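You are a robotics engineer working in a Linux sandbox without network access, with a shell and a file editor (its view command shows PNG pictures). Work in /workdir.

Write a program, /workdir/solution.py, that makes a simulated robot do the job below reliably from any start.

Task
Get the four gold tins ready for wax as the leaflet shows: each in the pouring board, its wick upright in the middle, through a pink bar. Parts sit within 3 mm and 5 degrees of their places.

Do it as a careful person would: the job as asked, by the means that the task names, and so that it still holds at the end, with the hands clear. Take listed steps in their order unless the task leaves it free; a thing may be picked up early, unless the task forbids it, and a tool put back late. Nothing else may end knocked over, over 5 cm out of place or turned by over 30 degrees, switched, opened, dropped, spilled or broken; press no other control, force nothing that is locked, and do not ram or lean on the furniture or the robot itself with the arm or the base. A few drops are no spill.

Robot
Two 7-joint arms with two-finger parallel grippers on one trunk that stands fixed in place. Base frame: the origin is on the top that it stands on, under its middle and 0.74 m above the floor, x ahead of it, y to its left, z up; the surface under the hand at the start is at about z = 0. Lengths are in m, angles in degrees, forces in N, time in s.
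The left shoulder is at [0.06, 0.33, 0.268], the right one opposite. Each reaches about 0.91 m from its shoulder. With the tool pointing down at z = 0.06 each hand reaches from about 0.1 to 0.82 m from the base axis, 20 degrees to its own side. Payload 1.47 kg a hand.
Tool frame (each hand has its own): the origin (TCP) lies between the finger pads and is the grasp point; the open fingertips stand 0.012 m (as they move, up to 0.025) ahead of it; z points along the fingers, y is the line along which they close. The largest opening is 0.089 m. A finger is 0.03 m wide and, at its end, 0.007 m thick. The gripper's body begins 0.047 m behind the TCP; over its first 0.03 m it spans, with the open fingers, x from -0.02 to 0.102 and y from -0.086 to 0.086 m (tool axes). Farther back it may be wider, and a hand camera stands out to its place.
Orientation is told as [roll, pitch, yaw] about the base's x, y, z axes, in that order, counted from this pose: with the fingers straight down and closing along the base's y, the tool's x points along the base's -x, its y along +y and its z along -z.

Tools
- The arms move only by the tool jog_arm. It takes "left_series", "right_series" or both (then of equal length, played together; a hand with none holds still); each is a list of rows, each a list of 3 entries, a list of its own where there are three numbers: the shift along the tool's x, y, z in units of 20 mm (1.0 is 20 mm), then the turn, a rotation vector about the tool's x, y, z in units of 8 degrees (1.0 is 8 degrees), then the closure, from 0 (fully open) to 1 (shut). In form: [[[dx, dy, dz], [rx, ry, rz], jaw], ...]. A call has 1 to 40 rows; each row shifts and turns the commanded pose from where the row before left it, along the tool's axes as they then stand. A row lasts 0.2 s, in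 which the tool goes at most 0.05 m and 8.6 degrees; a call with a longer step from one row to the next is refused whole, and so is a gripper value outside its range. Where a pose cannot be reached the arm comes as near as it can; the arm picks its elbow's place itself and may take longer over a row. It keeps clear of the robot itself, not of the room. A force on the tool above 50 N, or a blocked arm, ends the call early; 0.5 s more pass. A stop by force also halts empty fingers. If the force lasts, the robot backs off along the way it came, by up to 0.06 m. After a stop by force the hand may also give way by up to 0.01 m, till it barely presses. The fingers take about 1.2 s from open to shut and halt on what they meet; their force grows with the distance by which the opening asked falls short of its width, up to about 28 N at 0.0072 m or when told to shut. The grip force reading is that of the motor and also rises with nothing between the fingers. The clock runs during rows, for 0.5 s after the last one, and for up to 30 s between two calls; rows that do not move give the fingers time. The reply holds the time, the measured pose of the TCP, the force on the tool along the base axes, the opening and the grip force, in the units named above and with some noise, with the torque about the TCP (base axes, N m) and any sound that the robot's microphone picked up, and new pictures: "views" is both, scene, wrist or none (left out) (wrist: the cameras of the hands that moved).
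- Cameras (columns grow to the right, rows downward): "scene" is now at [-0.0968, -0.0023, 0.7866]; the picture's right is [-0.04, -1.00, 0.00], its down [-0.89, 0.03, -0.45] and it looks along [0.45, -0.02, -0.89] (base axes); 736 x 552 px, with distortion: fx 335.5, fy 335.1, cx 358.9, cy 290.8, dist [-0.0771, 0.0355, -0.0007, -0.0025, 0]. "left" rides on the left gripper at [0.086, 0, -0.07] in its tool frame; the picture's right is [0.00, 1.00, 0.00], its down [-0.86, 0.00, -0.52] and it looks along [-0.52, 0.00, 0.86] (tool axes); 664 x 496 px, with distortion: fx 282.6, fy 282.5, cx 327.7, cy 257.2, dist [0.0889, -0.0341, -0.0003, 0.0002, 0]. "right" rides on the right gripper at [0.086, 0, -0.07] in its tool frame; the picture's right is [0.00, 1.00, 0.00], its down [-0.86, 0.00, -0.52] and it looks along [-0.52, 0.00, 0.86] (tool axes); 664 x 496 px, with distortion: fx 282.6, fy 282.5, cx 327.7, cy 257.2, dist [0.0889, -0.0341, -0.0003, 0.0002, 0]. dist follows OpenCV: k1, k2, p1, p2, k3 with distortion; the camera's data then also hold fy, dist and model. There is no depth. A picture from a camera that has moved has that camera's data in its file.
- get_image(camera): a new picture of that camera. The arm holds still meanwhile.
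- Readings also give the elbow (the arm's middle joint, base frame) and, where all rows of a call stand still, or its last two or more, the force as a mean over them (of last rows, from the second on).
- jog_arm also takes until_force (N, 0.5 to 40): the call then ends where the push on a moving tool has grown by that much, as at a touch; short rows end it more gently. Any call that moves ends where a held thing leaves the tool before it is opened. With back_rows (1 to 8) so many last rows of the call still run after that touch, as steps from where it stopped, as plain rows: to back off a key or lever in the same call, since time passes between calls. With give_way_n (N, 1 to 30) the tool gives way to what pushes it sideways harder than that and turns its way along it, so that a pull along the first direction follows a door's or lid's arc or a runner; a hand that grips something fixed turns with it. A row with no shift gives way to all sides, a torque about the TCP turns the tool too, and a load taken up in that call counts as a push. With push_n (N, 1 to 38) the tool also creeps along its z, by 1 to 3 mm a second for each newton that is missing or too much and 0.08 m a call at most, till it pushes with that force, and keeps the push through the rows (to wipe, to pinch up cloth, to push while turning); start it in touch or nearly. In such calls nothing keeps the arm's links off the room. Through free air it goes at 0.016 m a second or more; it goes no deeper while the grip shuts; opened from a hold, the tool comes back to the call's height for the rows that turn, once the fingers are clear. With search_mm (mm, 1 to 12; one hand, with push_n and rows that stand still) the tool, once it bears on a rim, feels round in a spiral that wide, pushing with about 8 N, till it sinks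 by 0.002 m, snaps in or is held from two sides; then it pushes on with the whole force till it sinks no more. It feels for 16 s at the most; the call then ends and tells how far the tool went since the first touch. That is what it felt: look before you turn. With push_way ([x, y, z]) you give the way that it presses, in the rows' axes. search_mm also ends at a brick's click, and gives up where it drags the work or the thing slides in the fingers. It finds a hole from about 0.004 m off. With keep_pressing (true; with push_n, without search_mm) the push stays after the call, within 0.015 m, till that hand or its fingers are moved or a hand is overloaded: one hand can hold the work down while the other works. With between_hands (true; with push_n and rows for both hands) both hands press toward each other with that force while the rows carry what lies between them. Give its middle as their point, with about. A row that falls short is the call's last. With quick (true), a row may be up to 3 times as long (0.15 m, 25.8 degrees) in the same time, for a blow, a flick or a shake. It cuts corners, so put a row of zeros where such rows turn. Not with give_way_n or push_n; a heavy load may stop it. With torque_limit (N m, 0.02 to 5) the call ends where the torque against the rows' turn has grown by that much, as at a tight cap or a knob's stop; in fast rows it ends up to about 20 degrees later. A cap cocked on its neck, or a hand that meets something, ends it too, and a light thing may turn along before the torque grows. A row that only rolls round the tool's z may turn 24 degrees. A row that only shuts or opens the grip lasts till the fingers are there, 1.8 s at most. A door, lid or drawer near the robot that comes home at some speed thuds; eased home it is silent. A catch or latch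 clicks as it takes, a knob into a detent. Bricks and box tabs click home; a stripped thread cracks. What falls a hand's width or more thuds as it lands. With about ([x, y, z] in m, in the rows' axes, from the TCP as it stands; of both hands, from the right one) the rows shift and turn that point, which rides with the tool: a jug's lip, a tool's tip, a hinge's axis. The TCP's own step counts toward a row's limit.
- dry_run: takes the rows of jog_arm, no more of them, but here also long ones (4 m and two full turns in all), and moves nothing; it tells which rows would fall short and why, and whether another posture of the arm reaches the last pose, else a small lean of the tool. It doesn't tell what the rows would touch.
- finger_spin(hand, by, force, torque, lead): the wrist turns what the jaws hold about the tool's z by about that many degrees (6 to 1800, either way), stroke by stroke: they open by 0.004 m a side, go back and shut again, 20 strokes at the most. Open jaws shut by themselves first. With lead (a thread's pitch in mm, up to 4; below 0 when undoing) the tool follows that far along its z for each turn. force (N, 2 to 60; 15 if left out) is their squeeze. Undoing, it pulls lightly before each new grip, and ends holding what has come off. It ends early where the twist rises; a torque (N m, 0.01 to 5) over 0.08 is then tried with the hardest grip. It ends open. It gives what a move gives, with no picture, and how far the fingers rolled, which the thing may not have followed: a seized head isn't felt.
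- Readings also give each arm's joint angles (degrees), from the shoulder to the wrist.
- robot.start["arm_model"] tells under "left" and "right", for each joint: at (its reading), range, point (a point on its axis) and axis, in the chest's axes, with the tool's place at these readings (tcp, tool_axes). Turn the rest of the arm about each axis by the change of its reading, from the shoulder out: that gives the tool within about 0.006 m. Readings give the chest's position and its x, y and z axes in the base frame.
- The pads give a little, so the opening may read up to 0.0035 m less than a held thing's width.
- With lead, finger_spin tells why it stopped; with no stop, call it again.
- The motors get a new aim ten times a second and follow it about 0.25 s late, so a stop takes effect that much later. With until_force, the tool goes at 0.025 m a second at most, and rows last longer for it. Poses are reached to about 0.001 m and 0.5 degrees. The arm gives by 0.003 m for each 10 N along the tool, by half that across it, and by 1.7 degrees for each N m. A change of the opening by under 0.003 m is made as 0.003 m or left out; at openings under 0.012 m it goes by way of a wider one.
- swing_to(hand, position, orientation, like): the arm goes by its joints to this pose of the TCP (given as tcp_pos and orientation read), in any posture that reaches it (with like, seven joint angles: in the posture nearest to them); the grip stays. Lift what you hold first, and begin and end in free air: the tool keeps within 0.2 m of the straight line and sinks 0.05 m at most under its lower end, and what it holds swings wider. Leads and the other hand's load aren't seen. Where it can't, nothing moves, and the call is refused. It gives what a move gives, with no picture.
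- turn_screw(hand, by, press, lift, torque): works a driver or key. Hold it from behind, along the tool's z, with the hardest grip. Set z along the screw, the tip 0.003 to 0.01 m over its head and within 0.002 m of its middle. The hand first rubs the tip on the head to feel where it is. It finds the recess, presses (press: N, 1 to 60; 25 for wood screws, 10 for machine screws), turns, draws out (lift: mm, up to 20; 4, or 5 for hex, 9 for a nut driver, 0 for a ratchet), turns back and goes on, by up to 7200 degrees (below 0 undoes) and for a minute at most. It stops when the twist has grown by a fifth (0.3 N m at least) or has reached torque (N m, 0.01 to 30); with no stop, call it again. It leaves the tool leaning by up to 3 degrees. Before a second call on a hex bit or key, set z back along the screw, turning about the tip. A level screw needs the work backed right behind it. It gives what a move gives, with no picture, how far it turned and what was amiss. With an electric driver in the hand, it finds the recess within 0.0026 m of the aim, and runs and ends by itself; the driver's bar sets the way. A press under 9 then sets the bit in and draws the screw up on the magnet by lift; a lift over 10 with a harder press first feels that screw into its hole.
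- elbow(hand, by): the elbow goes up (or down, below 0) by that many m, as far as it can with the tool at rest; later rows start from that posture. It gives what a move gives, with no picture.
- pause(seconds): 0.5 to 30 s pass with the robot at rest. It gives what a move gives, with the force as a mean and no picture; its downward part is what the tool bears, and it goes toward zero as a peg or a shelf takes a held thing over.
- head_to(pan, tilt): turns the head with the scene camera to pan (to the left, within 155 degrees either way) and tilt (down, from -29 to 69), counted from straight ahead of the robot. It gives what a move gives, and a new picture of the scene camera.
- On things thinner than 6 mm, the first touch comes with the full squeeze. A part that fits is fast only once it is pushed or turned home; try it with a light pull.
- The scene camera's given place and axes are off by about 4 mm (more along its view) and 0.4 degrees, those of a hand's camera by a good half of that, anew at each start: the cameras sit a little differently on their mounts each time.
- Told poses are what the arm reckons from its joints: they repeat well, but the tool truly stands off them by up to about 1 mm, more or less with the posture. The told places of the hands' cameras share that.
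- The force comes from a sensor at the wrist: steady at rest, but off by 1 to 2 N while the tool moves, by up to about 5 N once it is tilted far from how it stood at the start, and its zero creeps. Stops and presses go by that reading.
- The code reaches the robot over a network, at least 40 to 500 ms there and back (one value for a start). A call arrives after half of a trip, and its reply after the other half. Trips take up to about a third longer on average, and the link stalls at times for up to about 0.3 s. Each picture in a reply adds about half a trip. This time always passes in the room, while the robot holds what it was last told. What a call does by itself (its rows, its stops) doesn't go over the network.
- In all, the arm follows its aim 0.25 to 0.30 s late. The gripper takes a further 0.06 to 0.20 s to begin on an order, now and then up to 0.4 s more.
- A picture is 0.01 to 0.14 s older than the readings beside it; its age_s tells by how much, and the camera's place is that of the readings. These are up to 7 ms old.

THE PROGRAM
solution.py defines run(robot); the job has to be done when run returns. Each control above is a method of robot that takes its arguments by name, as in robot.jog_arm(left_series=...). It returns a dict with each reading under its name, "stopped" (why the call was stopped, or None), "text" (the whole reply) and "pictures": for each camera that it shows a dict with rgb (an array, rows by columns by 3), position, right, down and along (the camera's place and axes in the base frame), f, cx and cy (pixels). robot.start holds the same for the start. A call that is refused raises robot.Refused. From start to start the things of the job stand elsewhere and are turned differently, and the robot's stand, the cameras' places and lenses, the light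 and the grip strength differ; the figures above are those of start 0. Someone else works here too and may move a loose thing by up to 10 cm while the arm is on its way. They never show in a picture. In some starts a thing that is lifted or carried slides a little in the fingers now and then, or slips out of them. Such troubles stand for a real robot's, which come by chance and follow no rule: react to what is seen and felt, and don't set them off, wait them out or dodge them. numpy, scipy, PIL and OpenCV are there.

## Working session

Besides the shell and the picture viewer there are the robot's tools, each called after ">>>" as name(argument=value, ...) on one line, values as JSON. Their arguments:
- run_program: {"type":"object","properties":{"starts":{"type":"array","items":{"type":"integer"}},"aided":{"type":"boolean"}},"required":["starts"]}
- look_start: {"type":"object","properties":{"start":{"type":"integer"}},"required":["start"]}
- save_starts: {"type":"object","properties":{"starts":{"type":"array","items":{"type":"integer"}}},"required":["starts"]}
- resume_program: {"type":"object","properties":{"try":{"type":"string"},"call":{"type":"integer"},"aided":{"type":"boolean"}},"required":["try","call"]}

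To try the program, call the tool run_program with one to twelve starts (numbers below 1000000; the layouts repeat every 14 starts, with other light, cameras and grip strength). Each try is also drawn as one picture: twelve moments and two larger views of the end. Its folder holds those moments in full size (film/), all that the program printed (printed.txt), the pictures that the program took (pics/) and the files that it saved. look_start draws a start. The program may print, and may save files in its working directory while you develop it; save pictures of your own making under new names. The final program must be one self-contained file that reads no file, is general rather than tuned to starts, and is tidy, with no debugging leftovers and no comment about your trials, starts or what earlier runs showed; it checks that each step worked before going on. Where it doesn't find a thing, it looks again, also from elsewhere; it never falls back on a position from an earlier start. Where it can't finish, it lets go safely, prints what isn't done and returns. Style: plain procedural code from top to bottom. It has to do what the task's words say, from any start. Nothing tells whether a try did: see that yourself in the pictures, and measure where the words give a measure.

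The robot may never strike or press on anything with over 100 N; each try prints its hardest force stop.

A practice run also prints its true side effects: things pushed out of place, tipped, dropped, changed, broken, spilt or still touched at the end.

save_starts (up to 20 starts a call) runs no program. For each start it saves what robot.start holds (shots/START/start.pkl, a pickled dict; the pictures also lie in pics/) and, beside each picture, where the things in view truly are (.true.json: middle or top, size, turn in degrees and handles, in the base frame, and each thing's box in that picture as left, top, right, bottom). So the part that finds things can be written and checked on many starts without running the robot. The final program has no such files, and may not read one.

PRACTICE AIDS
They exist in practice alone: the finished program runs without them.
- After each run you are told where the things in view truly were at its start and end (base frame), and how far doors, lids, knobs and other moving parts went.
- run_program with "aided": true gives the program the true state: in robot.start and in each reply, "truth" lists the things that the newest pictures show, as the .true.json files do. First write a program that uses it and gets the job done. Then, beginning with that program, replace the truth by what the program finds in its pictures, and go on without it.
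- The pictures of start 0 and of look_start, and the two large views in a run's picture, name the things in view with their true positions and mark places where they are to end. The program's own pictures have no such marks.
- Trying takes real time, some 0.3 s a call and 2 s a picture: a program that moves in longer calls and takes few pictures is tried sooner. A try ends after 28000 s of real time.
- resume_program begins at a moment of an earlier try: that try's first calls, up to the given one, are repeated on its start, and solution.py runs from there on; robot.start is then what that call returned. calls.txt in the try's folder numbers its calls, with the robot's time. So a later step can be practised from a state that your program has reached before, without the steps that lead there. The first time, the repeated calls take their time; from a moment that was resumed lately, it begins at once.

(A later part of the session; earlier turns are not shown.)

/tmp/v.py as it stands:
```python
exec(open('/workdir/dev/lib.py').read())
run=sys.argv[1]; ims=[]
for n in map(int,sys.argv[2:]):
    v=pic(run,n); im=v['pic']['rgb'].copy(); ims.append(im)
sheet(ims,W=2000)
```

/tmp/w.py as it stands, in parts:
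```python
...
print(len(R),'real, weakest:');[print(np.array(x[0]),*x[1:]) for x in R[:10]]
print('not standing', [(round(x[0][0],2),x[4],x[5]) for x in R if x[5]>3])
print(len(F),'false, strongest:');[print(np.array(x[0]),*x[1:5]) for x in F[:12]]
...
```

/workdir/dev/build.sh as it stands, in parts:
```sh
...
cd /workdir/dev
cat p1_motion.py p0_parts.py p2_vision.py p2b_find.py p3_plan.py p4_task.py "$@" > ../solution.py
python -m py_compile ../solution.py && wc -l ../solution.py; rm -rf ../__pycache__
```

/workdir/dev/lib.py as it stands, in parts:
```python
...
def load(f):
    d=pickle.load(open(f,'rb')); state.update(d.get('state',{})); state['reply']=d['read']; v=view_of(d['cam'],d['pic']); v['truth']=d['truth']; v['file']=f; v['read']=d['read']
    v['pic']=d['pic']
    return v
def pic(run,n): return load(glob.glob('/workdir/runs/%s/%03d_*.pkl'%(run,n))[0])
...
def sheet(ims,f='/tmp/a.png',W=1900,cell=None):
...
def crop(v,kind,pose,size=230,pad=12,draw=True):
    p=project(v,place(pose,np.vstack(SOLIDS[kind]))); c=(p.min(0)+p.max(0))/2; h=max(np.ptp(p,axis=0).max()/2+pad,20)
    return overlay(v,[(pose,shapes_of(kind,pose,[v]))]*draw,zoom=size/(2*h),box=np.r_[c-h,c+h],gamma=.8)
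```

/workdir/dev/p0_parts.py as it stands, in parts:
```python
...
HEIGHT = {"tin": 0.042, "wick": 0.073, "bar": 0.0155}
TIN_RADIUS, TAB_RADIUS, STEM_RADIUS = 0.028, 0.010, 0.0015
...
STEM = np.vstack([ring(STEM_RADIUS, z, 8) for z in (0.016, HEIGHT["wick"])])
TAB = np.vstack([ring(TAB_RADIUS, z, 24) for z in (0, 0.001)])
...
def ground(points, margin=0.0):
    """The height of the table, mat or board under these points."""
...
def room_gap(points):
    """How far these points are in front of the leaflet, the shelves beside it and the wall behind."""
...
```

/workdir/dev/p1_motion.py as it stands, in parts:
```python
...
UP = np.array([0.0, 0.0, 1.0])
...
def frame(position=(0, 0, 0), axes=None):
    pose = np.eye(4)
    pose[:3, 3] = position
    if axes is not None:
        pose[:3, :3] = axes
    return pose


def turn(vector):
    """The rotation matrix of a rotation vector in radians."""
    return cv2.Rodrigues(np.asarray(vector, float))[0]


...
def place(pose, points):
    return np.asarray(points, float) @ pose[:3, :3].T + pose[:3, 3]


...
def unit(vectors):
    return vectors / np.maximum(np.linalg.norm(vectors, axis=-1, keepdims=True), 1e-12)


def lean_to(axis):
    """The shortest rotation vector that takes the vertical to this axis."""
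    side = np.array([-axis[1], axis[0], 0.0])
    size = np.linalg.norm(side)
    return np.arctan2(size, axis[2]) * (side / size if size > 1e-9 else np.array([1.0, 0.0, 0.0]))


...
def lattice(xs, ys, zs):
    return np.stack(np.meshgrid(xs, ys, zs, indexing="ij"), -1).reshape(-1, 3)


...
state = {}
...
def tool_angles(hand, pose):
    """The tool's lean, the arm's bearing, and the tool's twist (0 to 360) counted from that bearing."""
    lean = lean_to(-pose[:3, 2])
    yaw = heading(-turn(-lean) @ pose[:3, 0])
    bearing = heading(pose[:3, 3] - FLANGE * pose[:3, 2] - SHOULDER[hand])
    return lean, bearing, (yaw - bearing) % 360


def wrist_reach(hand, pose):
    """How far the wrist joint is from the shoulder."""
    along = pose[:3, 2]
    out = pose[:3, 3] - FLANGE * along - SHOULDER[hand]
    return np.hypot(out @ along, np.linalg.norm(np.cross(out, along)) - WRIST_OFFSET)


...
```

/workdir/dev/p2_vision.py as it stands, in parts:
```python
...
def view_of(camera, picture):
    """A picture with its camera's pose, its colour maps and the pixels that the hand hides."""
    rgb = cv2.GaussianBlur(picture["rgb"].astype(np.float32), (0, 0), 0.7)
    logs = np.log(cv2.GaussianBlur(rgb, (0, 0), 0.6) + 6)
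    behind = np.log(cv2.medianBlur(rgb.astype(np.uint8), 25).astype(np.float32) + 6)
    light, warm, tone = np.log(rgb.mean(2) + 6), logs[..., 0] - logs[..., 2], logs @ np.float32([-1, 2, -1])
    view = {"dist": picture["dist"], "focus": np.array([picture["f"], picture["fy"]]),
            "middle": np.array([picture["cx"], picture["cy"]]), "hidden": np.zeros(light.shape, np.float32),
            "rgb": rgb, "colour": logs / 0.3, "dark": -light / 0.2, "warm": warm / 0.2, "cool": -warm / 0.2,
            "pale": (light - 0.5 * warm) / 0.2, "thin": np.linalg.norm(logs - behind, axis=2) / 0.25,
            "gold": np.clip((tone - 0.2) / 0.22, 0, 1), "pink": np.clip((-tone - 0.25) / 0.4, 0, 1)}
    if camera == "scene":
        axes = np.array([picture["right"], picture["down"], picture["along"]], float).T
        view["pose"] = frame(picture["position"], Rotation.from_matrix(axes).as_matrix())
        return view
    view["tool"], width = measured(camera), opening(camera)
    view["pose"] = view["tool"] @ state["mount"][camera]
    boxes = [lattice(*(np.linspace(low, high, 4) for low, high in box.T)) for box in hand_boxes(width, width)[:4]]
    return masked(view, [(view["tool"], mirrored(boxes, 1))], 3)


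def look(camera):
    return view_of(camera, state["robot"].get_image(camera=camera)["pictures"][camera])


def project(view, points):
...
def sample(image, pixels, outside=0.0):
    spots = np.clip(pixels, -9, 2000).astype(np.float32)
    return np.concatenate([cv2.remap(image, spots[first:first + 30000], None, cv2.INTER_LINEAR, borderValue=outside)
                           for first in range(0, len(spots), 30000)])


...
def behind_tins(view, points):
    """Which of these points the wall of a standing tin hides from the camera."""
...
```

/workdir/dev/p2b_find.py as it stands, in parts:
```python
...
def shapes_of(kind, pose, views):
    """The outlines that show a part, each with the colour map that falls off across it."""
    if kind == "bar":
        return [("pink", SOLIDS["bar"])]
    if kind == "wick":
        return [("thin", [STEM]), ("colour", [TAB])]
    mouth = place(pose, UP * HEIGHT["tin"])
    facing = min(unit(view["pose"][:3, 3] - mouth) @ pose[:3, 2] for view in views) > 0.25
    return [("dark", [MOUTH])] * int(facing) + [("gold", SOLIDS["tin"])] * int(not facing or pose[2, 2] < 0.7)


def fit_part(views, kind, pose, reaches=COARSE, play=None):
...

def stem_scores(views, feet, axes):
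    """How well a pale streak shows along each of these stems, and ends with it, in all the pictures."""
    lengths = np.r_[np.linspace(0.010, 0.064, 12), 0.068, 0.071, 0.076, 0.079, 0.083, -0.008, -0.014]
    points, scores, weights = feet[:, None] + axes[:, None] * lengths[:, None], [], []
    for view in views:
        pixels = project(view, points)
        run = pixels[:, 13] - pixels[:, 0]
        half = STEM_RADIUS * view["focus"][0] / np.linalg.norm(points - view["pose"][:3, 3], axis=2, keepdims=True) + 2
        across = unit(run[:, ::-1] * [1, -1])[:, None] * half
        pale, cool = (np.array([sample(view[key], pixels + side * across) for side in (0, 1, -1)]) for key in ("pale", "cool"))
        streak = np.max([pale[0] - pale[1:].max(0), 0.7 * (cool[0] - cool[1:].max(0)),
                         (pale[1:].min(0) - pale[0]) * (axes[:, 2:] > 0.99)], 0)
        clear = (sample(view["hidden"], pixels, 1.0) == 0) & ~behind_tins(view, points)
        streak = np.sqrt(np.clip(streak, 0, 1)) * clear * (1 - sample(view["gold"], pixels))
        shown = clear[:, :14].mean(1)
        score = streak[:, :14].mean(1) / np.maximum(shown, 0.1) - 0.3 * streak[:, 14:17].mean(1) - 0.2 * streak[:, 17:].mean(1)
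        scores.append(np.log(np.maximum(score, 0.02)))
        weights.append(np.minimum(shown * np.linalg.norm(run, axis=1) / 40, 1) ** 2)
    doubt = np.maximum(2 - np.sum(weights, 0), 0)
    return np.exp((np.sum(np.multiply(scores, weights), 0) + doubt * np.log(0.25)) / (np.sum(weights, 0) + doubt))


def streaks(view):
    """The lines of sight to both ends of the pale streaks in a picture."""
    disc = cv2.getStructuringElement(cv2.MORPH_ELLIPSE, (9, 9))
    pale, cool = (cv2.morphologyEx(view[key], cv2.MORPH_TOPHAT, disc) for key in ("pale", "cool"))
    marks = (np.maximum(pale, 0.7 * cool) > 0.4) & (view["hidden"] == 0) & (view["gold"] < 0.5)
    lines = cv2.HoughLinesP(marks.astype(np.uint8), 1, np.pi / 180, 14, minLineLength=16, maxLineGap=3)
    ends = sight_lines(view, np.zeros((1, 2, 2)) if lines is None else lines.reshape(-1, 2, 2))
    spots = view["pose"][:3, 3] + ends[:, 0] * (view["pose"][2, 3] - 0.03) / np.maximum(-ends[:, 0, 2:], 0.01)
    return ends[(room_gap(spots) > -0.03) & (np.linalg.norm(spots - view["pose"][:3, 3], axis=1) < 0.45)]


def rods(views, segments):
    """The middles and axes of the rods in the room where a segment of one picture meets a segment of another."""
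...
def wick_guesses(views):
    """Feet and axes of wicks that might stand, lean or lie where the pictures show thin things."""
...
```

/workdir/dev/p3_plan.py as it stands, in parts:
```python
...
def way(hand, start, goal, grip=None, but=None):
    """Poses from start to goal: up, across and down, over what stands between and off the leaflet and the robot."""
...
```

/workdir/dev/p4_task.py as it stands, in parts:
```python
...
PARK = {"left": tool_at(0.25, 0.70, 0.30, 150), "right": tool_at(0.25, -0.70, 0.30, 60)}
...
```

```bash
cd /workdir; cat > /tmp/d.py <<'E'
exec(open('/workdir/dev/lib.py').read())
ims=[]
for run,ns,c in (('007_start0',(4,5),[0.308,-0.303,0.043]),('008_start17',(2,3,4),[0.309,-0.256,0.043]),('008_start18',(2,3,4),[0.302,-0.303,0.043]),('008_start19',(41,42,43),[0.412,-0.455,0.006])):
    V=[pic(run,n) for n in ns]
    for v in V: v['pose']=v['tool']@state['mount']['right']
    pose=frame(np.array(c)-UP*.0365)
    if c[2]>0.02:
        p=fit_part(V,'wick',pose,(4,3,2,2)); pose=p['pose']; print(run,p['matches'],p['good'],[float(stem_scores([v,v],pose[None,:3,3],pose[None,:3,2])[0].round(2)) for v in V])
        for v in V:
            px=project(v,place(pose,lattice([0],[0],np.linspace(.01,.07,13))))[None]
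            print('  gold',sample(v['gold'],px)[0],'\n  pale',sample(v['pale'],px)[0])
    ims+=[crop(v,'wick',pose,250,draw=False) for v in V]+[np.zeros((250,250,3),np.uint8)]*(3-len(V))
sheet(ims,W=1560)
E
python /tmp/d.py
```

```text
007_start0 [0.81 0.76] True [0.32, 0.4]
  gold [0. 0. 0. 0. 0. 0. 0. 0. 0. 0. 0. 0. 0.] 
  pale [22.29 22.62 22.62 22.48 22.45 22.62 22.88 23.12 23.31 23.48 23.81 24.13 24.73]
  gold [0. 0. 0. 0. 0. 0. 0. 0. 0. 0. 0. 0. 0.] 
  pale [20.84 20.78 20.94 21.32 21.75 22.22 22.77 23.13 22.96 23.18 23.05 23.14 24.14]
008_start17 [0.68 0.68] True [0.73, 0.21, 0.47]
  gold [0. 0. 0. 0. 0. 0. 0. 0. 0. 0. 0. 0. 0.] 
  pale [19.88 20.68 20.88 20.94 21.1  21.28 21.02 21.08 21.43 22.26 21.57 21.4  21.95]
  gold [0. 0. 0. 0. 0. 0. 0. 0. 0. 0. 0. 0. 0.] 
  pale [20.89 21.24 21.35 21.4  21.55 21.62 21.53 21.56 21.7  21.78 21.85 22.11 22.78]
  gold [0. 0. 0. 0. 0. 0. 0. 0. 0. 0. 0. 0. 0.] 
  pale [20.14 20.25 20.74 21.07 21.52 21.56 21.9  22.16 22.27 22.37 22.14 22.37 22.72]
008_start18 [0.84 0.76] True [0.9, 0.32, 0.35]
  gold [0. 0. 0. 0. 0. 0. 0. 0. 0. 0. 0. 0. 0.] 
  pale [24.56 24.58 24.71 24.41 24.63 25.4  24.95 24.94 24.56 24.07 24.86 25.18 25.29]
  gold [0. 0. 0. 0. 0. 0. 0. 0. 0. 0. 0. 0. 0.] 
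  pale [24.57 24.63 24.7  24.84 25.   25.05 25.01 24.95 24.89 24.93 25.1  25.27 25.57]
  gold [0. 0. 0. 0. 0. 0. 0. 0. 0. 0. 0. 0. 0.] 
  pale [22.68 22.06 21.74 22.1  22.51 22.83 22.9  22.9  23.22 23.4  23.63 24.02 24.61]
```

View /tmp/a.png

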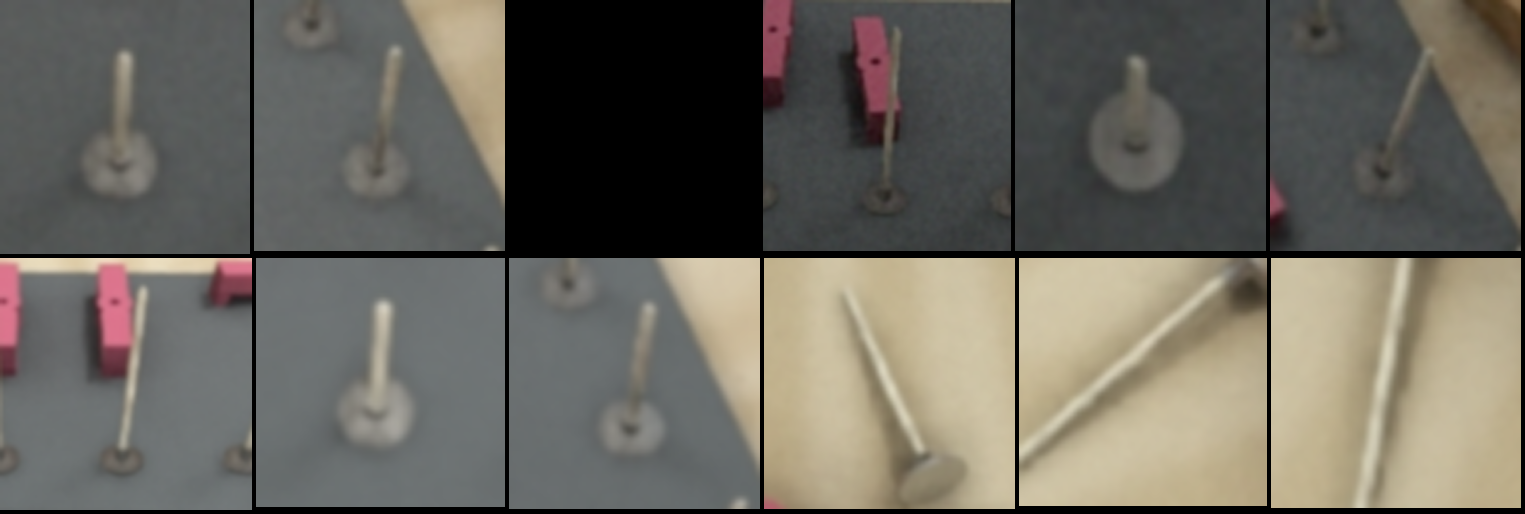

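```bash
cd /workdir/dev; python - <<'E'
s=open('p2b_find.py').read()
a=s.index('def stem_scores'); b=s.index('def streaks')
new='''def stem_scores(views, feet, axes):
    """How well a pale streak shows along each of these stems, and ends with it, in all the pictures."""
    lengths = np.r_[np.linspace(0.012, 0.064, 12), 0.068, 0.071, [HEIGHT["wick"]] * 3, 0, 0]
    beyond = np.r_[[0] * 14, 1, 1.8, 2.6, -4, -5][:, None]
    points, scores, weights = feet[:, None] + axes[:, None] * lengths[:, None], [], []
    for view in views:
        pixels = project(view, points)
        run = pixels[:, 13:14] - pixels[:, :1]
        half = STEM_RADIUS * view["focus"][0] / np.linalg.norm(points - view["pose"][:3, 3], axis=2, keepdims=True) + 2
        pixels, across = pixels + unit(run) * half * beyond, unit(run[..., ::-1] * [1, -1]) * half
        pale, cool, dark = (np.array([sample(view[key], pixels + side * across) for side in (0, 1, -1)]) for key in ("pale", "cool", "dark"))
        streak = np.max([pale[0] - pale[1:].max(0), 0.7 * (cool[0] - cool[1:].max(0)), dark[1:].min(0) - dark[0],
                         (dark[0] - dark[1:].max(0)) * (axes[:, 2:] > 0.99)], 0)
        clear = (sample(view["hidden"], pixels, 1.0) == 0) & ~behind_tins(view, points)
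        streak = np.sqrt(np.clip(streak, 0, 1)) * clear * (1 - sample(view["gold"], pixels))
        shown = clear[:, :14].mean(1)
        score = streak[:, :14].mean(1) / np.maximum(shown, 0.1) - 0.4 * streak[:, 14:17].mean(1) - 0.2 * streak[:, 17:].mean(1)
        scores.append(np.log(np.maximum(score, 0.02)))
        weights.append(np.minimum(shown * np.linalg.norm(run[:, 0], axis=1) / 30, 1) ** 2)
    doubt = np.maximum(1.7 - np.sum(weights, 0), 0)
    return np.exp((np.sum(np.multiply(scores, weights), 0) + doubt * np.log(0.25)) / (np.sum(weights, 0) + doubt))


'''
open('p2b_find.py','w').write(s[:a]+new+s[b:])
E
cd /workdir; sed -i 's/\[(round(x\[0\]\[0\],2),x\[4\],x\[5\])/[(float(round(x[0][0],2)),float(x[4]),x[5])/' /tmp/w.py; time python /tmp/w.py '00[78]' 2>&1 | tail -60
cat > /tmp/d.py <<'E'
exec(open('/workdir/dev/lib.py').read())
V=[pic('008_start19',n) for n in (41,42,43)]
c=np.array([0.412,-0.455,0.006]); print(room_gap(c),ground(c),state['leaflet'][:3,3],[ (t['kind'],t['pose'][:3,3]) for t in state['things'] if t['station'] is None])
m,a=rods(V,[streaks(v) for v in V]); near=np.linalg.norm(m-c,axis=1)<0.03; print(np.c_[m[near]*1000,a[near]][:10])
f,a=wick_guesses(V); near=np.linalg.norm(f+a*.0365-c,axis=1)<0.01; s=stem_scores(V,f[near],a[near]); print(near.sum(),np.sort(s)[-5:])
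if near.any():
    i=s.argmax(); pose=frame(f[near][i],turn(lean_to(a[near][i]))); p=fit_part(V,'wick',pose,(4,3,2,2)); print({k:p[k] for k in p if k!='pose'})
    sheet([crop(v,'wick',q,300) for q in (pose,p['pose']) for v in V],W=950)
E
python /tmp/d.py
```

```text
MISS 15 38 3 [0.291, 0.046, 0.006] 97
MISS 15 43 3 [0.354, -0.429, 0.008] 102
MISS 17 32 3 [0.348, -0.037, 0.05] 60
50 real, weakest:
[ 0.01  0.02  0.68  0.61  1.    0.93 92.39] 19 41 3 4.5 97
[0.3  0.54 0.48 0.62 0.61 0.14 0.45] 16 2 3 1.1 0
[0.33 0.55 0.46 0.75 1.   0.14 0.77] 17 37 3 0.7 0
[0.37 0.58 0.54 0.73 0.8  0.04 0.21] 15 2 3 1.1 0
[0.41 0.66 0.48 0.74 1.   0.1  0.28] 16 2 3 0.9 0
[0.45 0.62 0.77 0.67 0.76 0.12 0.18] 17 2 3 1.0 0
[0.45 0.57 0.82 0.78 1.   0.25 0.16] t0 4 2 0.8 0
[0.47 0.69 0.71 0.66 1.   0.17 0.27] 17 2 3 0.4 0
[0.47 0.75 0.59 0.66 0.91 0.15 0.55] 12 2 3 0.8 0
[0.48 0.56 0.89 0.8  1.   0.04 0.44] t0 4 2 0.8 0
not standing [(0.01, 4.5, 97), (0.61, 2.3, 60), (0.62, 0.3, 29), (0.64, 1.6, 92), (0.65, 1.6, 14), (0.66, 0.7, 21), (0.7, 1.4, 97), (0.71, 0.8, 92), (0.77, 0.7, 39), (0.77, 0.9, 13)]
53 false, strongest:
[  0.42   0.78   0.63   0.47   0.87   1.42 103.05] 17 2 [ 213. -373.    3.] (133, 0)
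[ 0.36  0.78  0.41  0.64  1.    4.03 86.95] 15 38 [293.  53.   8.] (7, 97)
[ 0.33  0.55  0.64  0.57  1.    0.42 63.28] 12 41 [  97. -259.   24.] False
[ 0.32  0.58  0.56  0.55  0.85  0.3  85.61] 16 26 [ 362. -134.   29.] (23, 97)
[ 0.31  0.48  0.64  0.73  0.49  2.3  84.73] 17 37 [338. -47.  31.] (23, 60)
[  0.31   0.73   0.56   0.34   1.     3.39 102.6 ] 15 43 [ 350. -426.   11.] (6, 102)
[  0.28   0.69   0.59   0.26   0.8    2.4  107.32] 17 2 [ 212. -392.    2.] (150, 0)
[ 0.26  0.5   0.52  0.6   0.73  2.5  16.05] 17 32 [335. -42.  55.] (15, 60)
[ 0.25  0.43  0.56  0.69  0.84  3.38 88.73] 17 32 [359. -34.  36.] (18, 60)
[0.24 0.46 0.77 0.28 0.55 0.05 0.23] t0 40 [386. -80.  36.] (236, 0)
[ 0.24  0.49  0.46  0.57  0.49  2.98 83.52] 17 37 [324. -55.  32.] (35, 60)
[ 0.23  0.54  0.63  0.24  1.    1.17 90.24] 16 36 [398. 182.   9.] (18, 92)
time 1.5900853951772054 2.299170970916748
0.13685060266115304 0.0 [ 0.51 -0.1   0.  ] [('bar', array([ 0.44, -0.4 ,  0.  ])), ('bar', array([ 0.37, -0.35,  0.  ])), ('bar', array([ 0.32, -0.35,  0.  ])), ('bar', array([ 0.23, -0.32,  0.  ]))]
[[ 415.1  -460.33   12.53   -0.3     0.95    0.1 ]
 [ 414.91 -457.36   17.46   -0.29    0.95    0.14]
 [ 415.8  -468.97   -0.79   -0.26    0.92    0.28]
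 [ 415.47 -465.11    5.09   -0.29    0.94    0.18]
 [ 413.77 -448.28   29.04   -0.21    0.17   -0.96]
 [ 414.64 -453.47   23.73   -0.3     0.95    0.13]
 [ 415.14 -461.47   10.45   -0.32    0.95    0.01]
 [ 410.53 -449.89   10.18   -0.3     0.95    0.09]
 [ 410.47 -446.93   15.74   -0.29    0.95    0.14]
 [ 410.83 -454.02    3.67   -0.29    0.94    0.18]]
511 [0.8  0.81 0.81 0.82 0.82]
{'seen': np.float64(1.0), 'match': np.float64(0.7278514569755321), 'strain': np.float64(0.9594388209311661), 'matches': array([0.73, 0.73]), 'kind': 'wick', 'good': np.True_}
real	1m2.601s
user	1m1.786s
sys	0m2.125s
```

```bash
cd /workdir/dev; python - <<'E'
s=open('p2b_find.py').read()
s=s.replace('''[("thin", [STEM]), ("colour", [TAB])]''','''[("thin" if pose[2, 2] > 0.3 else "streak", [STEM]), ("colour", [TAB])]''')
s=s.replace('''    disc = cv2.getStructuringElement(cv2.MORPH_ELLIPSE, (9, 9))
    pale, cool = (cv2.morphologyEx(view[key], cv2.MORPH_TOPHAT, disc) for key in ("pale", "cool"))
    marks = (np.maximum(pale, 0.7 * cool) > 0.4) & (view["hidden"] == 0) & (view["gold"] < 0.5)
''','''    marks = (ridges(view, 9) > 0.4) & (view["hidden"] == 0) & (view["gold"] < 0.5)
''')
open('p2b_find.py','w').write(s)
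s=open('p2_vision.py').read()
s=s.replace('''    if camera == "scene":
        axes''','''    view["streak"] = 1.5 * ridges(view, 15)
    if camera == "scene":
        axes''')
s=s.replace('''def look(camera):''','''def ridges(view, width):
    """By how much each pixel is paler or cooler than its surroundings, in strips narrower than this."""
    disc = cv2.getStructuringElement(cv2.MORPH_ELLIPSE, (width, width))
    pale, cool = (cv2.morphologyEx(view[key], cv2.MORPH_TOPHAT, disc) for key in ("pale", "cool"))
    return np.maximum(pale, 0.7 * cool)


def look(camera):''')
open('p2_vision.py','w').write(s)
E
cd /workdir; time python /tmp/w.py '00[78]' 2>&1 | tail -60
```

```text
MISS 17 32 3 [0.348, -0.037, 0.05] 60
52 real, weakest:
[0.3  0.54 0.48 0.62 0.61 0.14 0.45] 16 2 3 1.1 0
[0.33 0.55 0.46 0.75 1.   0.14 0.77] 17 37 3 0.7 0
[0.37 0.58 0.54 0.73 0.8  0.04 0.21] 15 2 3 1.1 0
[0.41 0.66 0.48 0.74 1.   0.1  0.28] 16 2 3 0.9 0
[0.45 0.62 0.77 0.67 0.76 0.12 0.18] 17 2 3 1.0 0
[0.45 0.57 0.82 0.78 1.   0.25 0.16] t0 4 2 0.8 0
[0.47 0.69 0.71 0.66 1.   0.17 0.27] 17 2 3 0.4 0
[0.47 0.75 0.59 0.66 0.91 0.15 0.55] 12 2 3 0.8 0
[0.48 0.56 0.89 0.8  1.   0.04 0.44] t0 4 2 0.8 0
[0.48 0.73 0.66 0.64 1.   0.21 0.13] 19 36 3 0.8 0
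not standing [(0.59, 4.0, 97), (0.61, 2.3, 60), (0.62, 0.3, 29), (0.65, 1.6, 14), (0.66, 0.7, 21), (0.67, 2.0, 102), (0.69, 1.7, 97), (0.7, 1.1, 92), (0.71, 1.2, 97), (0.75, 0.8, 92), (0.76, 1.0, 39), (0.77, 0.9, 13)]
58 false, strongest:
[  0.44   0.77   0.66   0.49   0.87   0.6  102.44] 17 2 [ 213. -374.    2.] (134, 0)
[ 0.33  0.55  0.64  0.57  1.    0.42 63.28] 12 41 [  97. -259.   24.] False
[ 0.3   0.57  0.71  0.42  0.52  2.68 95.03] 17 37 [334. -50.  31.] (27, 60)
[ 0.3   0.54  0.63  0.48  0.85  1.04 84.99] 16 26 [ 362. -133.   28.] (24, 97)
[ 0.29  0.44  0.68  0.66  0.84  1.87 87.03] 17 32 [359. -34.  36.] (18, 60)
[ 0.28  0.52  0.77  0.32  0.46  1.89 94.8 ] 17 37 [350. -40.  31.] (20, 60)
[ 0.26  0.5   0.52  0.6   0.73  2.5  16.05] 17 32 [335. -42.  55.] (15, 60)
[  0.26   0.68   0.69   0.07   0.9    0.1  102.99] 17 2 [ 212. -391.    1.] (150, 0)
[ 0.25  0.61  0.64  0.28  0.95  4.13 93.85] 16 26 [ 351. -176.   25.] (20, 97)
[0.24 0.46 0.77 0.28 0.55 0.05 0.23] t0 40 [386. -80.  36.] (236, 0)
[  0.24   0.53   0.58   0.32   1.     0.41 102.87] 15 43 [ 366. -438.    7.] (16, 102)
[ 0.23  0.51  0.7   0.35  0.86  4.56 97.77] t0 4 [ 371. -188.   22.] (117, 0)
time 1.4292428096135457 2.1013553142547607
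real	0m57.136s
user	0m57.166s
sys	0m1.866s
```

View /tmp/a.png

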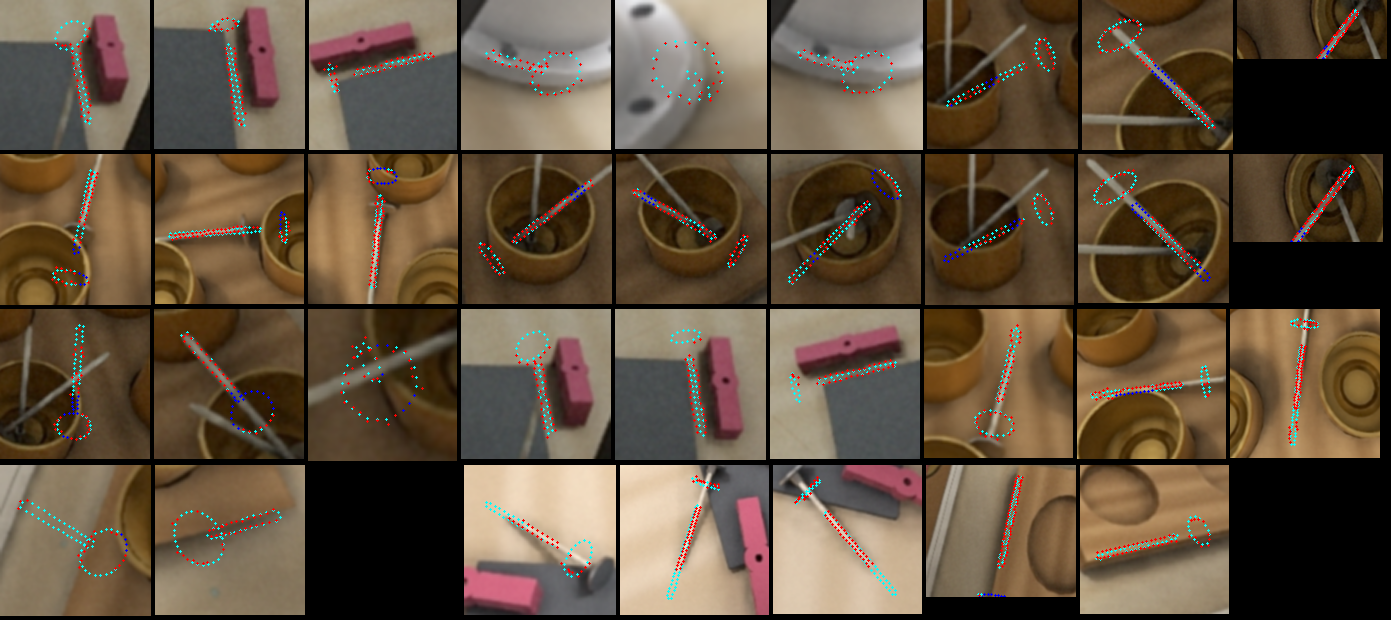

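```bash
cd /workdir; grep -h "in_place" runs/007_start0/log.txt | head -30; grep -h -B6 "fell short" runs/008_start1[59]/log.txt | cut -c1-220; grep -h "in_place wick" runs/00[78]*/log.txt | wc -l; grep -h "in_place tin" runs/008*/log.txt | cut -c1-100 | head -20
```

```text
  84   in_place tin 2 True [-0.8, -0.6, 0.2] tilt 0.4 twist 74.5
 113   in_place tin 3 True [-0.1, -0.4, -0.1] tilt 0.1 twist -75.3
 141   in_place tin 0 True [-0.1, 0.3, 0.1] tilt 0.8 twist -14.8
 175   in_place tin 1 True [-0.5, -0.0, 0.2] tilt 0.1 twist 44.4
 177   in_place tin 0 True [0.2, 0.3, -1.3] tilt 0.4 twist -13.8
 177   in_place tin 1 True [-1.2, -0.3, 0.6] tilt 1.1 twist 45.3
 177   in_place tin 2 True [-0.3, -1.5, -0.1] tilt 1.4 twist 73.4
 177   in_place tin 3 True [0.4, -1.1, 0.2] tilt 1.4 twist -74.0
 210   in_place wick 0 True [0.2, -0.1, 0.1] tilt 1.0 twist -29.9
 234   in_place wick 1 True [-1.1, -0.3, 0.1] tilt 0.9 twist -30.1
 258   in_place wick 2 True [0.6, 0.2, 1.3] tilt 0.9 twist -29.9
 289   in_place wick 3 True [-0.6, -0.1, 0.9] tilt 1.0 twist -44.8
 291   in_place wick 0 True [-0.2, -0.2, 0.3] tilt 0.2 twist -29.9
 291   in_place wick 1 True [-1.2, -0.4, 0.1] tilt 0.4 twist -30.1
 291   in_place wick 2 True [0.7, 0.3, 1.5] tilt 1.0 twist -29.9
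 291   in_place wick 3 True [-0.2, 0.2, 1.0] tilt 0.9 twist -44.8
 318   in_place bar 0 True [1.0, 0.8, 0.9] tilt 1.3 twist -0.2
 344   in_place bar 1 True [-0.1, 0.5, -0.7] tilt 2.7 twist 0.3
 369   in_place bar 2 True [0.0, -0.2, -0.6] tilt 1.1 twist 0.5
 406   in_place bar 3 True [-0.2, -0.1, 0.5] tilt 1.2 twist 0.5
 409   in_place bar 0 True [1.3, 0.1, -1.2] tilt 3.1 twist -0.6
 409   in_place bar 1 True [0.5, 1.0, -1.9] tilt 3.5 twist -0.4
 409   in_place bar 2 True [0.2, -0.4, -0.9] tilt 1.6 twist 0.5
 409   in_place bar 3 True [0.0, 0.0, -0.2] tilt 2.0 twist 0.5
 319 take wick True 0.0028 [23.5, -13.8, -11.8, 158.9, -4.8, 34.2, 90.8]
 330 DROP wick mat [323.2, -400.5, 75.2] pics from 43
 335   pic 43 right _views
 340   pic 44 right _views
 340   unreachable
 344   pic 45 right _views
 347   stop right fell short [25.7, 103.5, -33.6] [-0.3, 0.0, 0.6]
--
 295   unreachable
 295   unreachable
 295   unreachable
 295   unreachable
 295   unreachable
 299   pic 43 right _views
 302   stop right fell short [56.6, 99.1, -31.1] [0.5, -0.2, -0.1]
11
  90   in_place tin 2 True [-0.0, -0.9, 0.6] tilt 0.7 twist 44.8
 121   in_place tin 3 True [-0.7, -0.6, 1.2] tilt 0.7 twist 74.5
 152   in_place tin 0 True [-0.8, 0.3, 0.1] tilt 0.3 twist 29.9
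 193   in_place tin 1 True [1.2, -0.7, 0.1] tilt 0.3 twist -59.8
  82   in_place tin 2 True [0.2, 1.0, 0.6] tilt 0.3 twist 44.6
 113   in_place tin 3 True [-0.0, -0.0, 0.9] tilt 0.4 twist 75.2
 145   in_place tin 0 True [1.0, -1.5, 0.8] tilt 0.9 twist 14.6
 177   in_place tin 1 True [-0.2, -0.1, 0.6] tilt 0.4 twist 59.7
  86   in_place tin 2 True [-0.7, -1.0, 1.2] tilt 0.4 twist 45.1
 117   in_place tin 3 True [-0.8, 0.6, 1.1] tilt 0.2 twist -29.8
 145   in_place tin 0 True [-0.5, -0.6, 0.7] tilt 0.1 twist -89.5
 176   in_place tin 1 True [0.6, 0.9, 1.1] tilt 0.4 twist -30.5
  72   in_place tin 2 True [0.1, -0.9, 0.6] tilt 0.4 twist 45.1
 108   in_place tin 3 True [1.2, -0.7, -0.0] tilt 0.3 twist 14.9
 134   in_place tin 0 True [-0.0, -0.1, 0.5] tilt 0.2 twist 88.9
 160   in_place tin 1 True [-0.5, -0.7, -0.2] tilt 0.4 twist 45.0
  76   in_place tin 2 True [0.4, -0.2, 0.9] tilt 0.7 twist 44.6
 103   in_place tin 3 True [1.1, -0.5, 0.9] tilt 0.3 twist -90.0
 131   in_place tin 0 True [-0.4, 0.3, 0.8] tilt 0.4 twist 30.3
 159   in_place tin 1 True [-0.4, -1.0, 0.5] tilt 0.2 twist 30.1
```

```bash
cd /workdir; ls runs/007_start0 | tr '\n' ' '; python /tmp/v.py 007_start0 47 48 49 61 62 63
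```

```text
001_scene_survey.pkl 002_right_survey.pkl 003_right_find_board.pkl 004_right_look_over.pkl 005_right_look_over.pkl 006_left_survey.pkl 007_left_look_over.pkl 008_left_look_over.pkl 009_left_take.pkl 010_left_take.pkl 011_left_aim_again.pkl 012_left_aim_again.pkl 013_left_inspect.pkl 014_left_take.pkl 015_left_take.pkl 016_left_aim_again.pkl 017_left_inspect.pkl 018_left_take.pkl 019_left_take.pkl 020_left_aim_again.pkl 021_left_inspect.pkl 022_left_take.pkl 023_left_take.pkl 024_left_aim_again.pkl 025_left_aim_again.pkl 026_left_inspect.pkl 027_left_review.pkl 028_right_take.pkl 029_right_take.pkl 030_right_aim_again.pkl 031_right_inspect.pkl 032_right_take.pkl 033_right_take.pkl 034_right_aim_again.pkl 035_right_inspect.pkl 036_right_take.pkl 037_right_take.pkl 038_right_aim_again.pkl 039_right_inspect.pkl 040_right_look_over.pkl 041_right_look_over.pkl 042_right_take.pkl 043_right_take.pkl 044_right_aim_again.pkl 045_right_inspect.pkl 046_right_review.pkl 047_right_take.pkl 048_right_take.pkl 049_right_aim_again.pkl 050_right_inspect.pkl 051_right_take.pkl 052_right_take.pkl 053_right_aim_again.pkl 054_right_inspect.pkl 055_right_take.pkl 056_right_take.pkl 057_right_aim_again.pkl 058_right_inspect.pkl 059_right_take.pkl 060_right_take.pkl 061_right_take.pkl 062_right_aim_again.pkl 063_right_inspect.pkl 064_right_review.pkl calls.txt film film.png log.txt pics printed.txt solution.py 
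```

View /tmp/a.png

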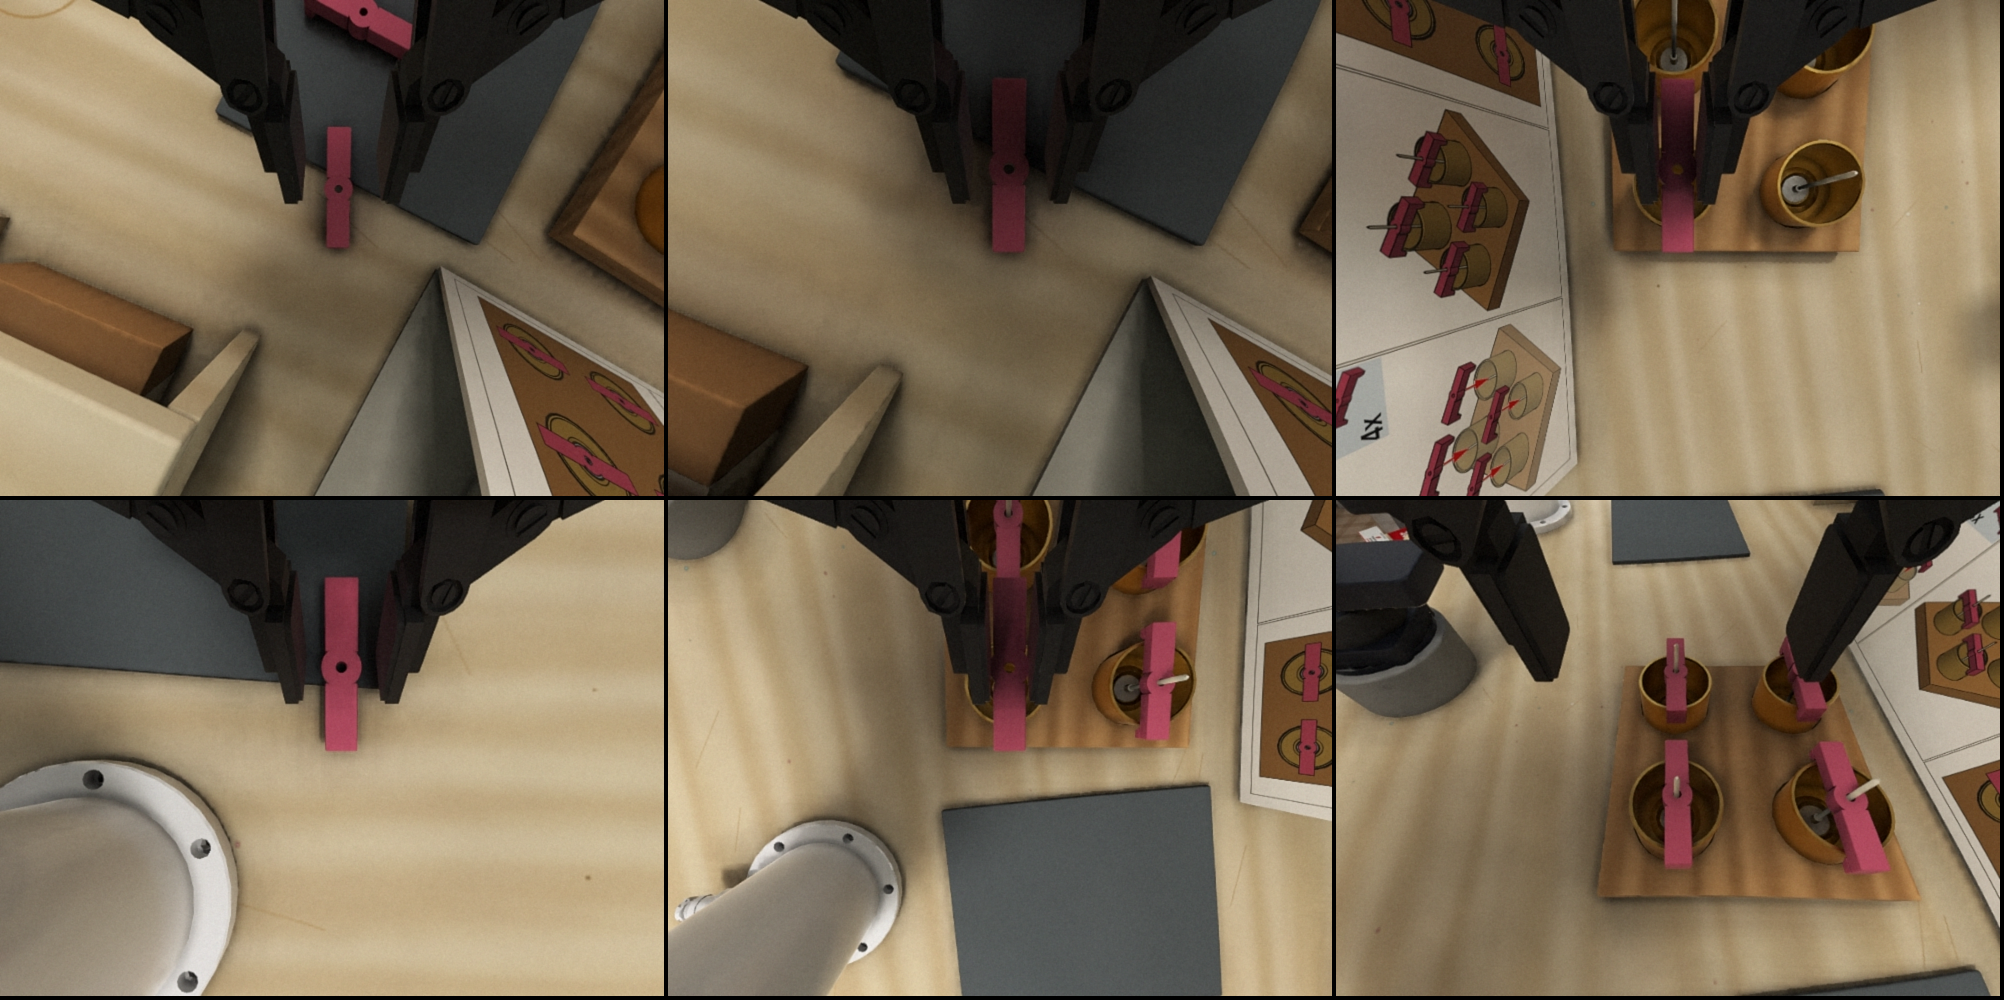

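```bash
cd /workdir; tail -5 runs/008_start15/calls.txt | cut -c1-300; cat > /tmp/d.py <<'E'
exec(open('/workdir/dev/lib.py').read())
for run,n in (('008_start15',45),('008_start19',43),('008_start15',44),('008_start19',42)):
    v=pic(run,n); r=v['read']; print(run,r['right_tcp_pos'],r['right_orientation'],r['right_joint angles'],r['right_elbow'],tool_angles('right',v['tool'])[1:],wrist_reach('right',v['tool']))
print(tool_angles('right',PARK['right']),wrist_reach('right',PARK['right']))
v=pic('008_start15',45)
for p in way('right',v['tool'],PARK['right']): print(p[:3,3],np.round(tool_angles('right',p)[1:]),round(wrist_reach('right',p),3))
d=pickle.load(open('/workdir/shots/0/start.pkl','rb')); print([ (j['range']) for j in d['arm_model']['right']['joints']] if 'joints' in d['arm_model']['right'] else d['arm_model']['right'])
E
python /tmp/d.py
```

```text
181 341.1 s dry_run
182 341.4 s dry_run
183 343.9 s jog_arm
184 344.3 s get_image
185 347.2 s jog_arm
008_start15 [0.3262, -0.4156, 0.1809] [-0.1, -0.2, 100.1] [-124.0, -60.3, 67.8, 137.1, -125.6, -82.2, 175.4] [0.2369, -0.1538, 0.43] (np.float64(-18.023300688903376), np.float64(118.12312615575665)) 0.2589261940235135
008_start19 [0.4117, -0.4275, 0.1806] [0.0, 0.1, 119.9] [-134.0, -56.8, 81.5, 117.5, -123.2, -81.7, 168.6] [0.265, -0.192, 0.4349] (np.float64(-15.447134214291983), np.float64(135.347134214292)) 0.3297957947711367
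008_start15 [0.3378, -0.4058, 0.1808] [-0.3, 0.2, 160.2] [-86.4, -7.3, 66.0, 128.2, -171.4, -54.9, 174.3] [0.1072, -0.3111, 0.5609] (np.float64(-15.505862415392535), np.float64(175.706386015896)) 0.2644996986906555
008_start19 [0.4176, -0.4196, 0.1812] [0.2, 0.2, 160.0] [-132.2, -48.4, 86.8, 115.4, -129.6, -75.4, 136.4] [0.245, -0.204, 0.4648] (np.float64(-13.91895706711655), np.float64(173.91860800055727)) 0.3328449541229148
(array([0., 0., 0.]), np.float64(-62.81888891452278), np.float64(122.81888891452277)) 0.4397672470716984
[ 0.33 -0.42  0.19] [-18. 118.] 0.266
[ 0.32 -0.44  0.2 ] [-24. 120.] 0.277
[ 0.31 -0.47  0.22] [-30. 122.] 0.289
[ 0.3  -0.5   0.23] [-35. 123.] 0.304
[ 0.3  -0.53  0.24] [-40. 124.] 0.32
[ 0.29 -0.56  0.25] [-45. 125.] 0.338
[ 0.28 -0.59  0.26] [-49. 125.] 0.358
[ 0.27 -0.61  0.28] [-53. 125.] 0.379
[ 0.27 -0.64  0.29] [-57. 125.] 0.401
[ 0.26 -0.67  0.3 ] [-60. 124.] 0.424
[ 0.25 -0.7   0.3 ] [-63. 123.] 0.44
{'at': [-61.63, -22.14, 24.65, 116.14, 9.09, 84.24, 140.53], 'range': [[-175.0, 175.0], [-116.0, 118.0], [-175.0, 175.0], [-3.0, 181.0], [-175.0, 175.0], [-95.0, 178.0], [-175.0, 175.0]], 'point': [[0.06, -0.33, 0.0], [0.06, -0.33, 0.0], [0.0075, -0.2328, 0.2714], [0.0478, -0.2613, 0.2894], [0.3244, -0.4736, 0.3311], [0.3244, -0.4736, 0.3311], [0.383, -0.522, 0.2341]], 'axis': [[0.0, 0.0, 1.0], [0.8799, 0.4751, 0.0], [-0.1791, 0.3316, 0.9263], [0.6161, 0.7718, -0.1572], [0.7675, -0.6332, -0.1006], [0.6364, 0.7714, -0.0001], [-0.0002, 0.0001, -1.0]], 'slides': [False, False, False, False, False, False, False], 'tcp': [0.3829, -0.522, 0.0843], 'tool_axes': [[-1.0, 0.0009, 0.0002], [0.0009, 1.0, 0.0001], [-0.0002, 0.0001, -1.0]]}
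```

```bash
cd /workdir/dev; python - <<'E'
import pickle
for r in ('007_start0','008_start15','007_start12'):
    d=pickle.load(open('/workdir/runs/%s/001_scene_survey.pkl'%r,'rb'))['read']; print(d['left_joint angles'],d['right_joint angles'],d['left_orientation'],d['right_orientation'])
import glob,numpy as np
J={'left':[],'right':[]}
for f in glob.glob('/workdir/runs/00[78]*/*.pkl'):
    d=pickle.load(open(f,'rb'))
    if d['cam']!='scene' and '_views' not in f: J[d['cam']].append(d['read'][d['cam']+'_joint angles'])
for h in J: print(h,np.percentile(J[h],[0,2,50,98,100],axis=0).round())
E
```

```text
[-27.4, -14.5, -31.7, 117.9, -7.7, 74.7, -86.4] [-58.4, -12.1, -4.1, 117.9, -0.7, 74.4, 57.8] [0.1, 0.1, 149.9] [0.1, -0.3, 60.0]
[-3.2, -20.9, -51.0, 117.4, -16.7, 76.7, -78.4] [-63.4, -12.0, 0.3, 117.8, 0.3, 74.4, 56.8] [0.0, -0.1, 150.0] [0.0, -0.3, 60.0]
[-18.8, -16.3, -38.6, 117.9, -10.5, 75.2, -83.5] [-51.2, -12.5, -10.3, 117.9, -2.3, 74.4, 59.3] [0.0, -0.1, 150.0] [0.0, 0.0, 60.0]
left [[-138.  -47.  -17.   90.  -88.   25. -148.]
 [-129.  -46.   -9.   96.  -80.   27. -137.]
 [ -10.   14.   49.  137.  -14.   57.  -14.]
 [  37.   96.  141.  174.   32.  101.   88.]
 [  39.   99.  151.  177.   44.  107.  101.]]
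right [[-111.  -97.  -88.  131.  -72.  -11. -102.]
 [ -94.  -75.  -83.  137.  -66.   30.  -87.]
 [   4.  -32.   21.  156.   10.   54.   24.]
 [  97.   29.  105.  172.   39.   92.  151.]
 [ 109.   83.  121.  174.   43.  102.  164.]]
```

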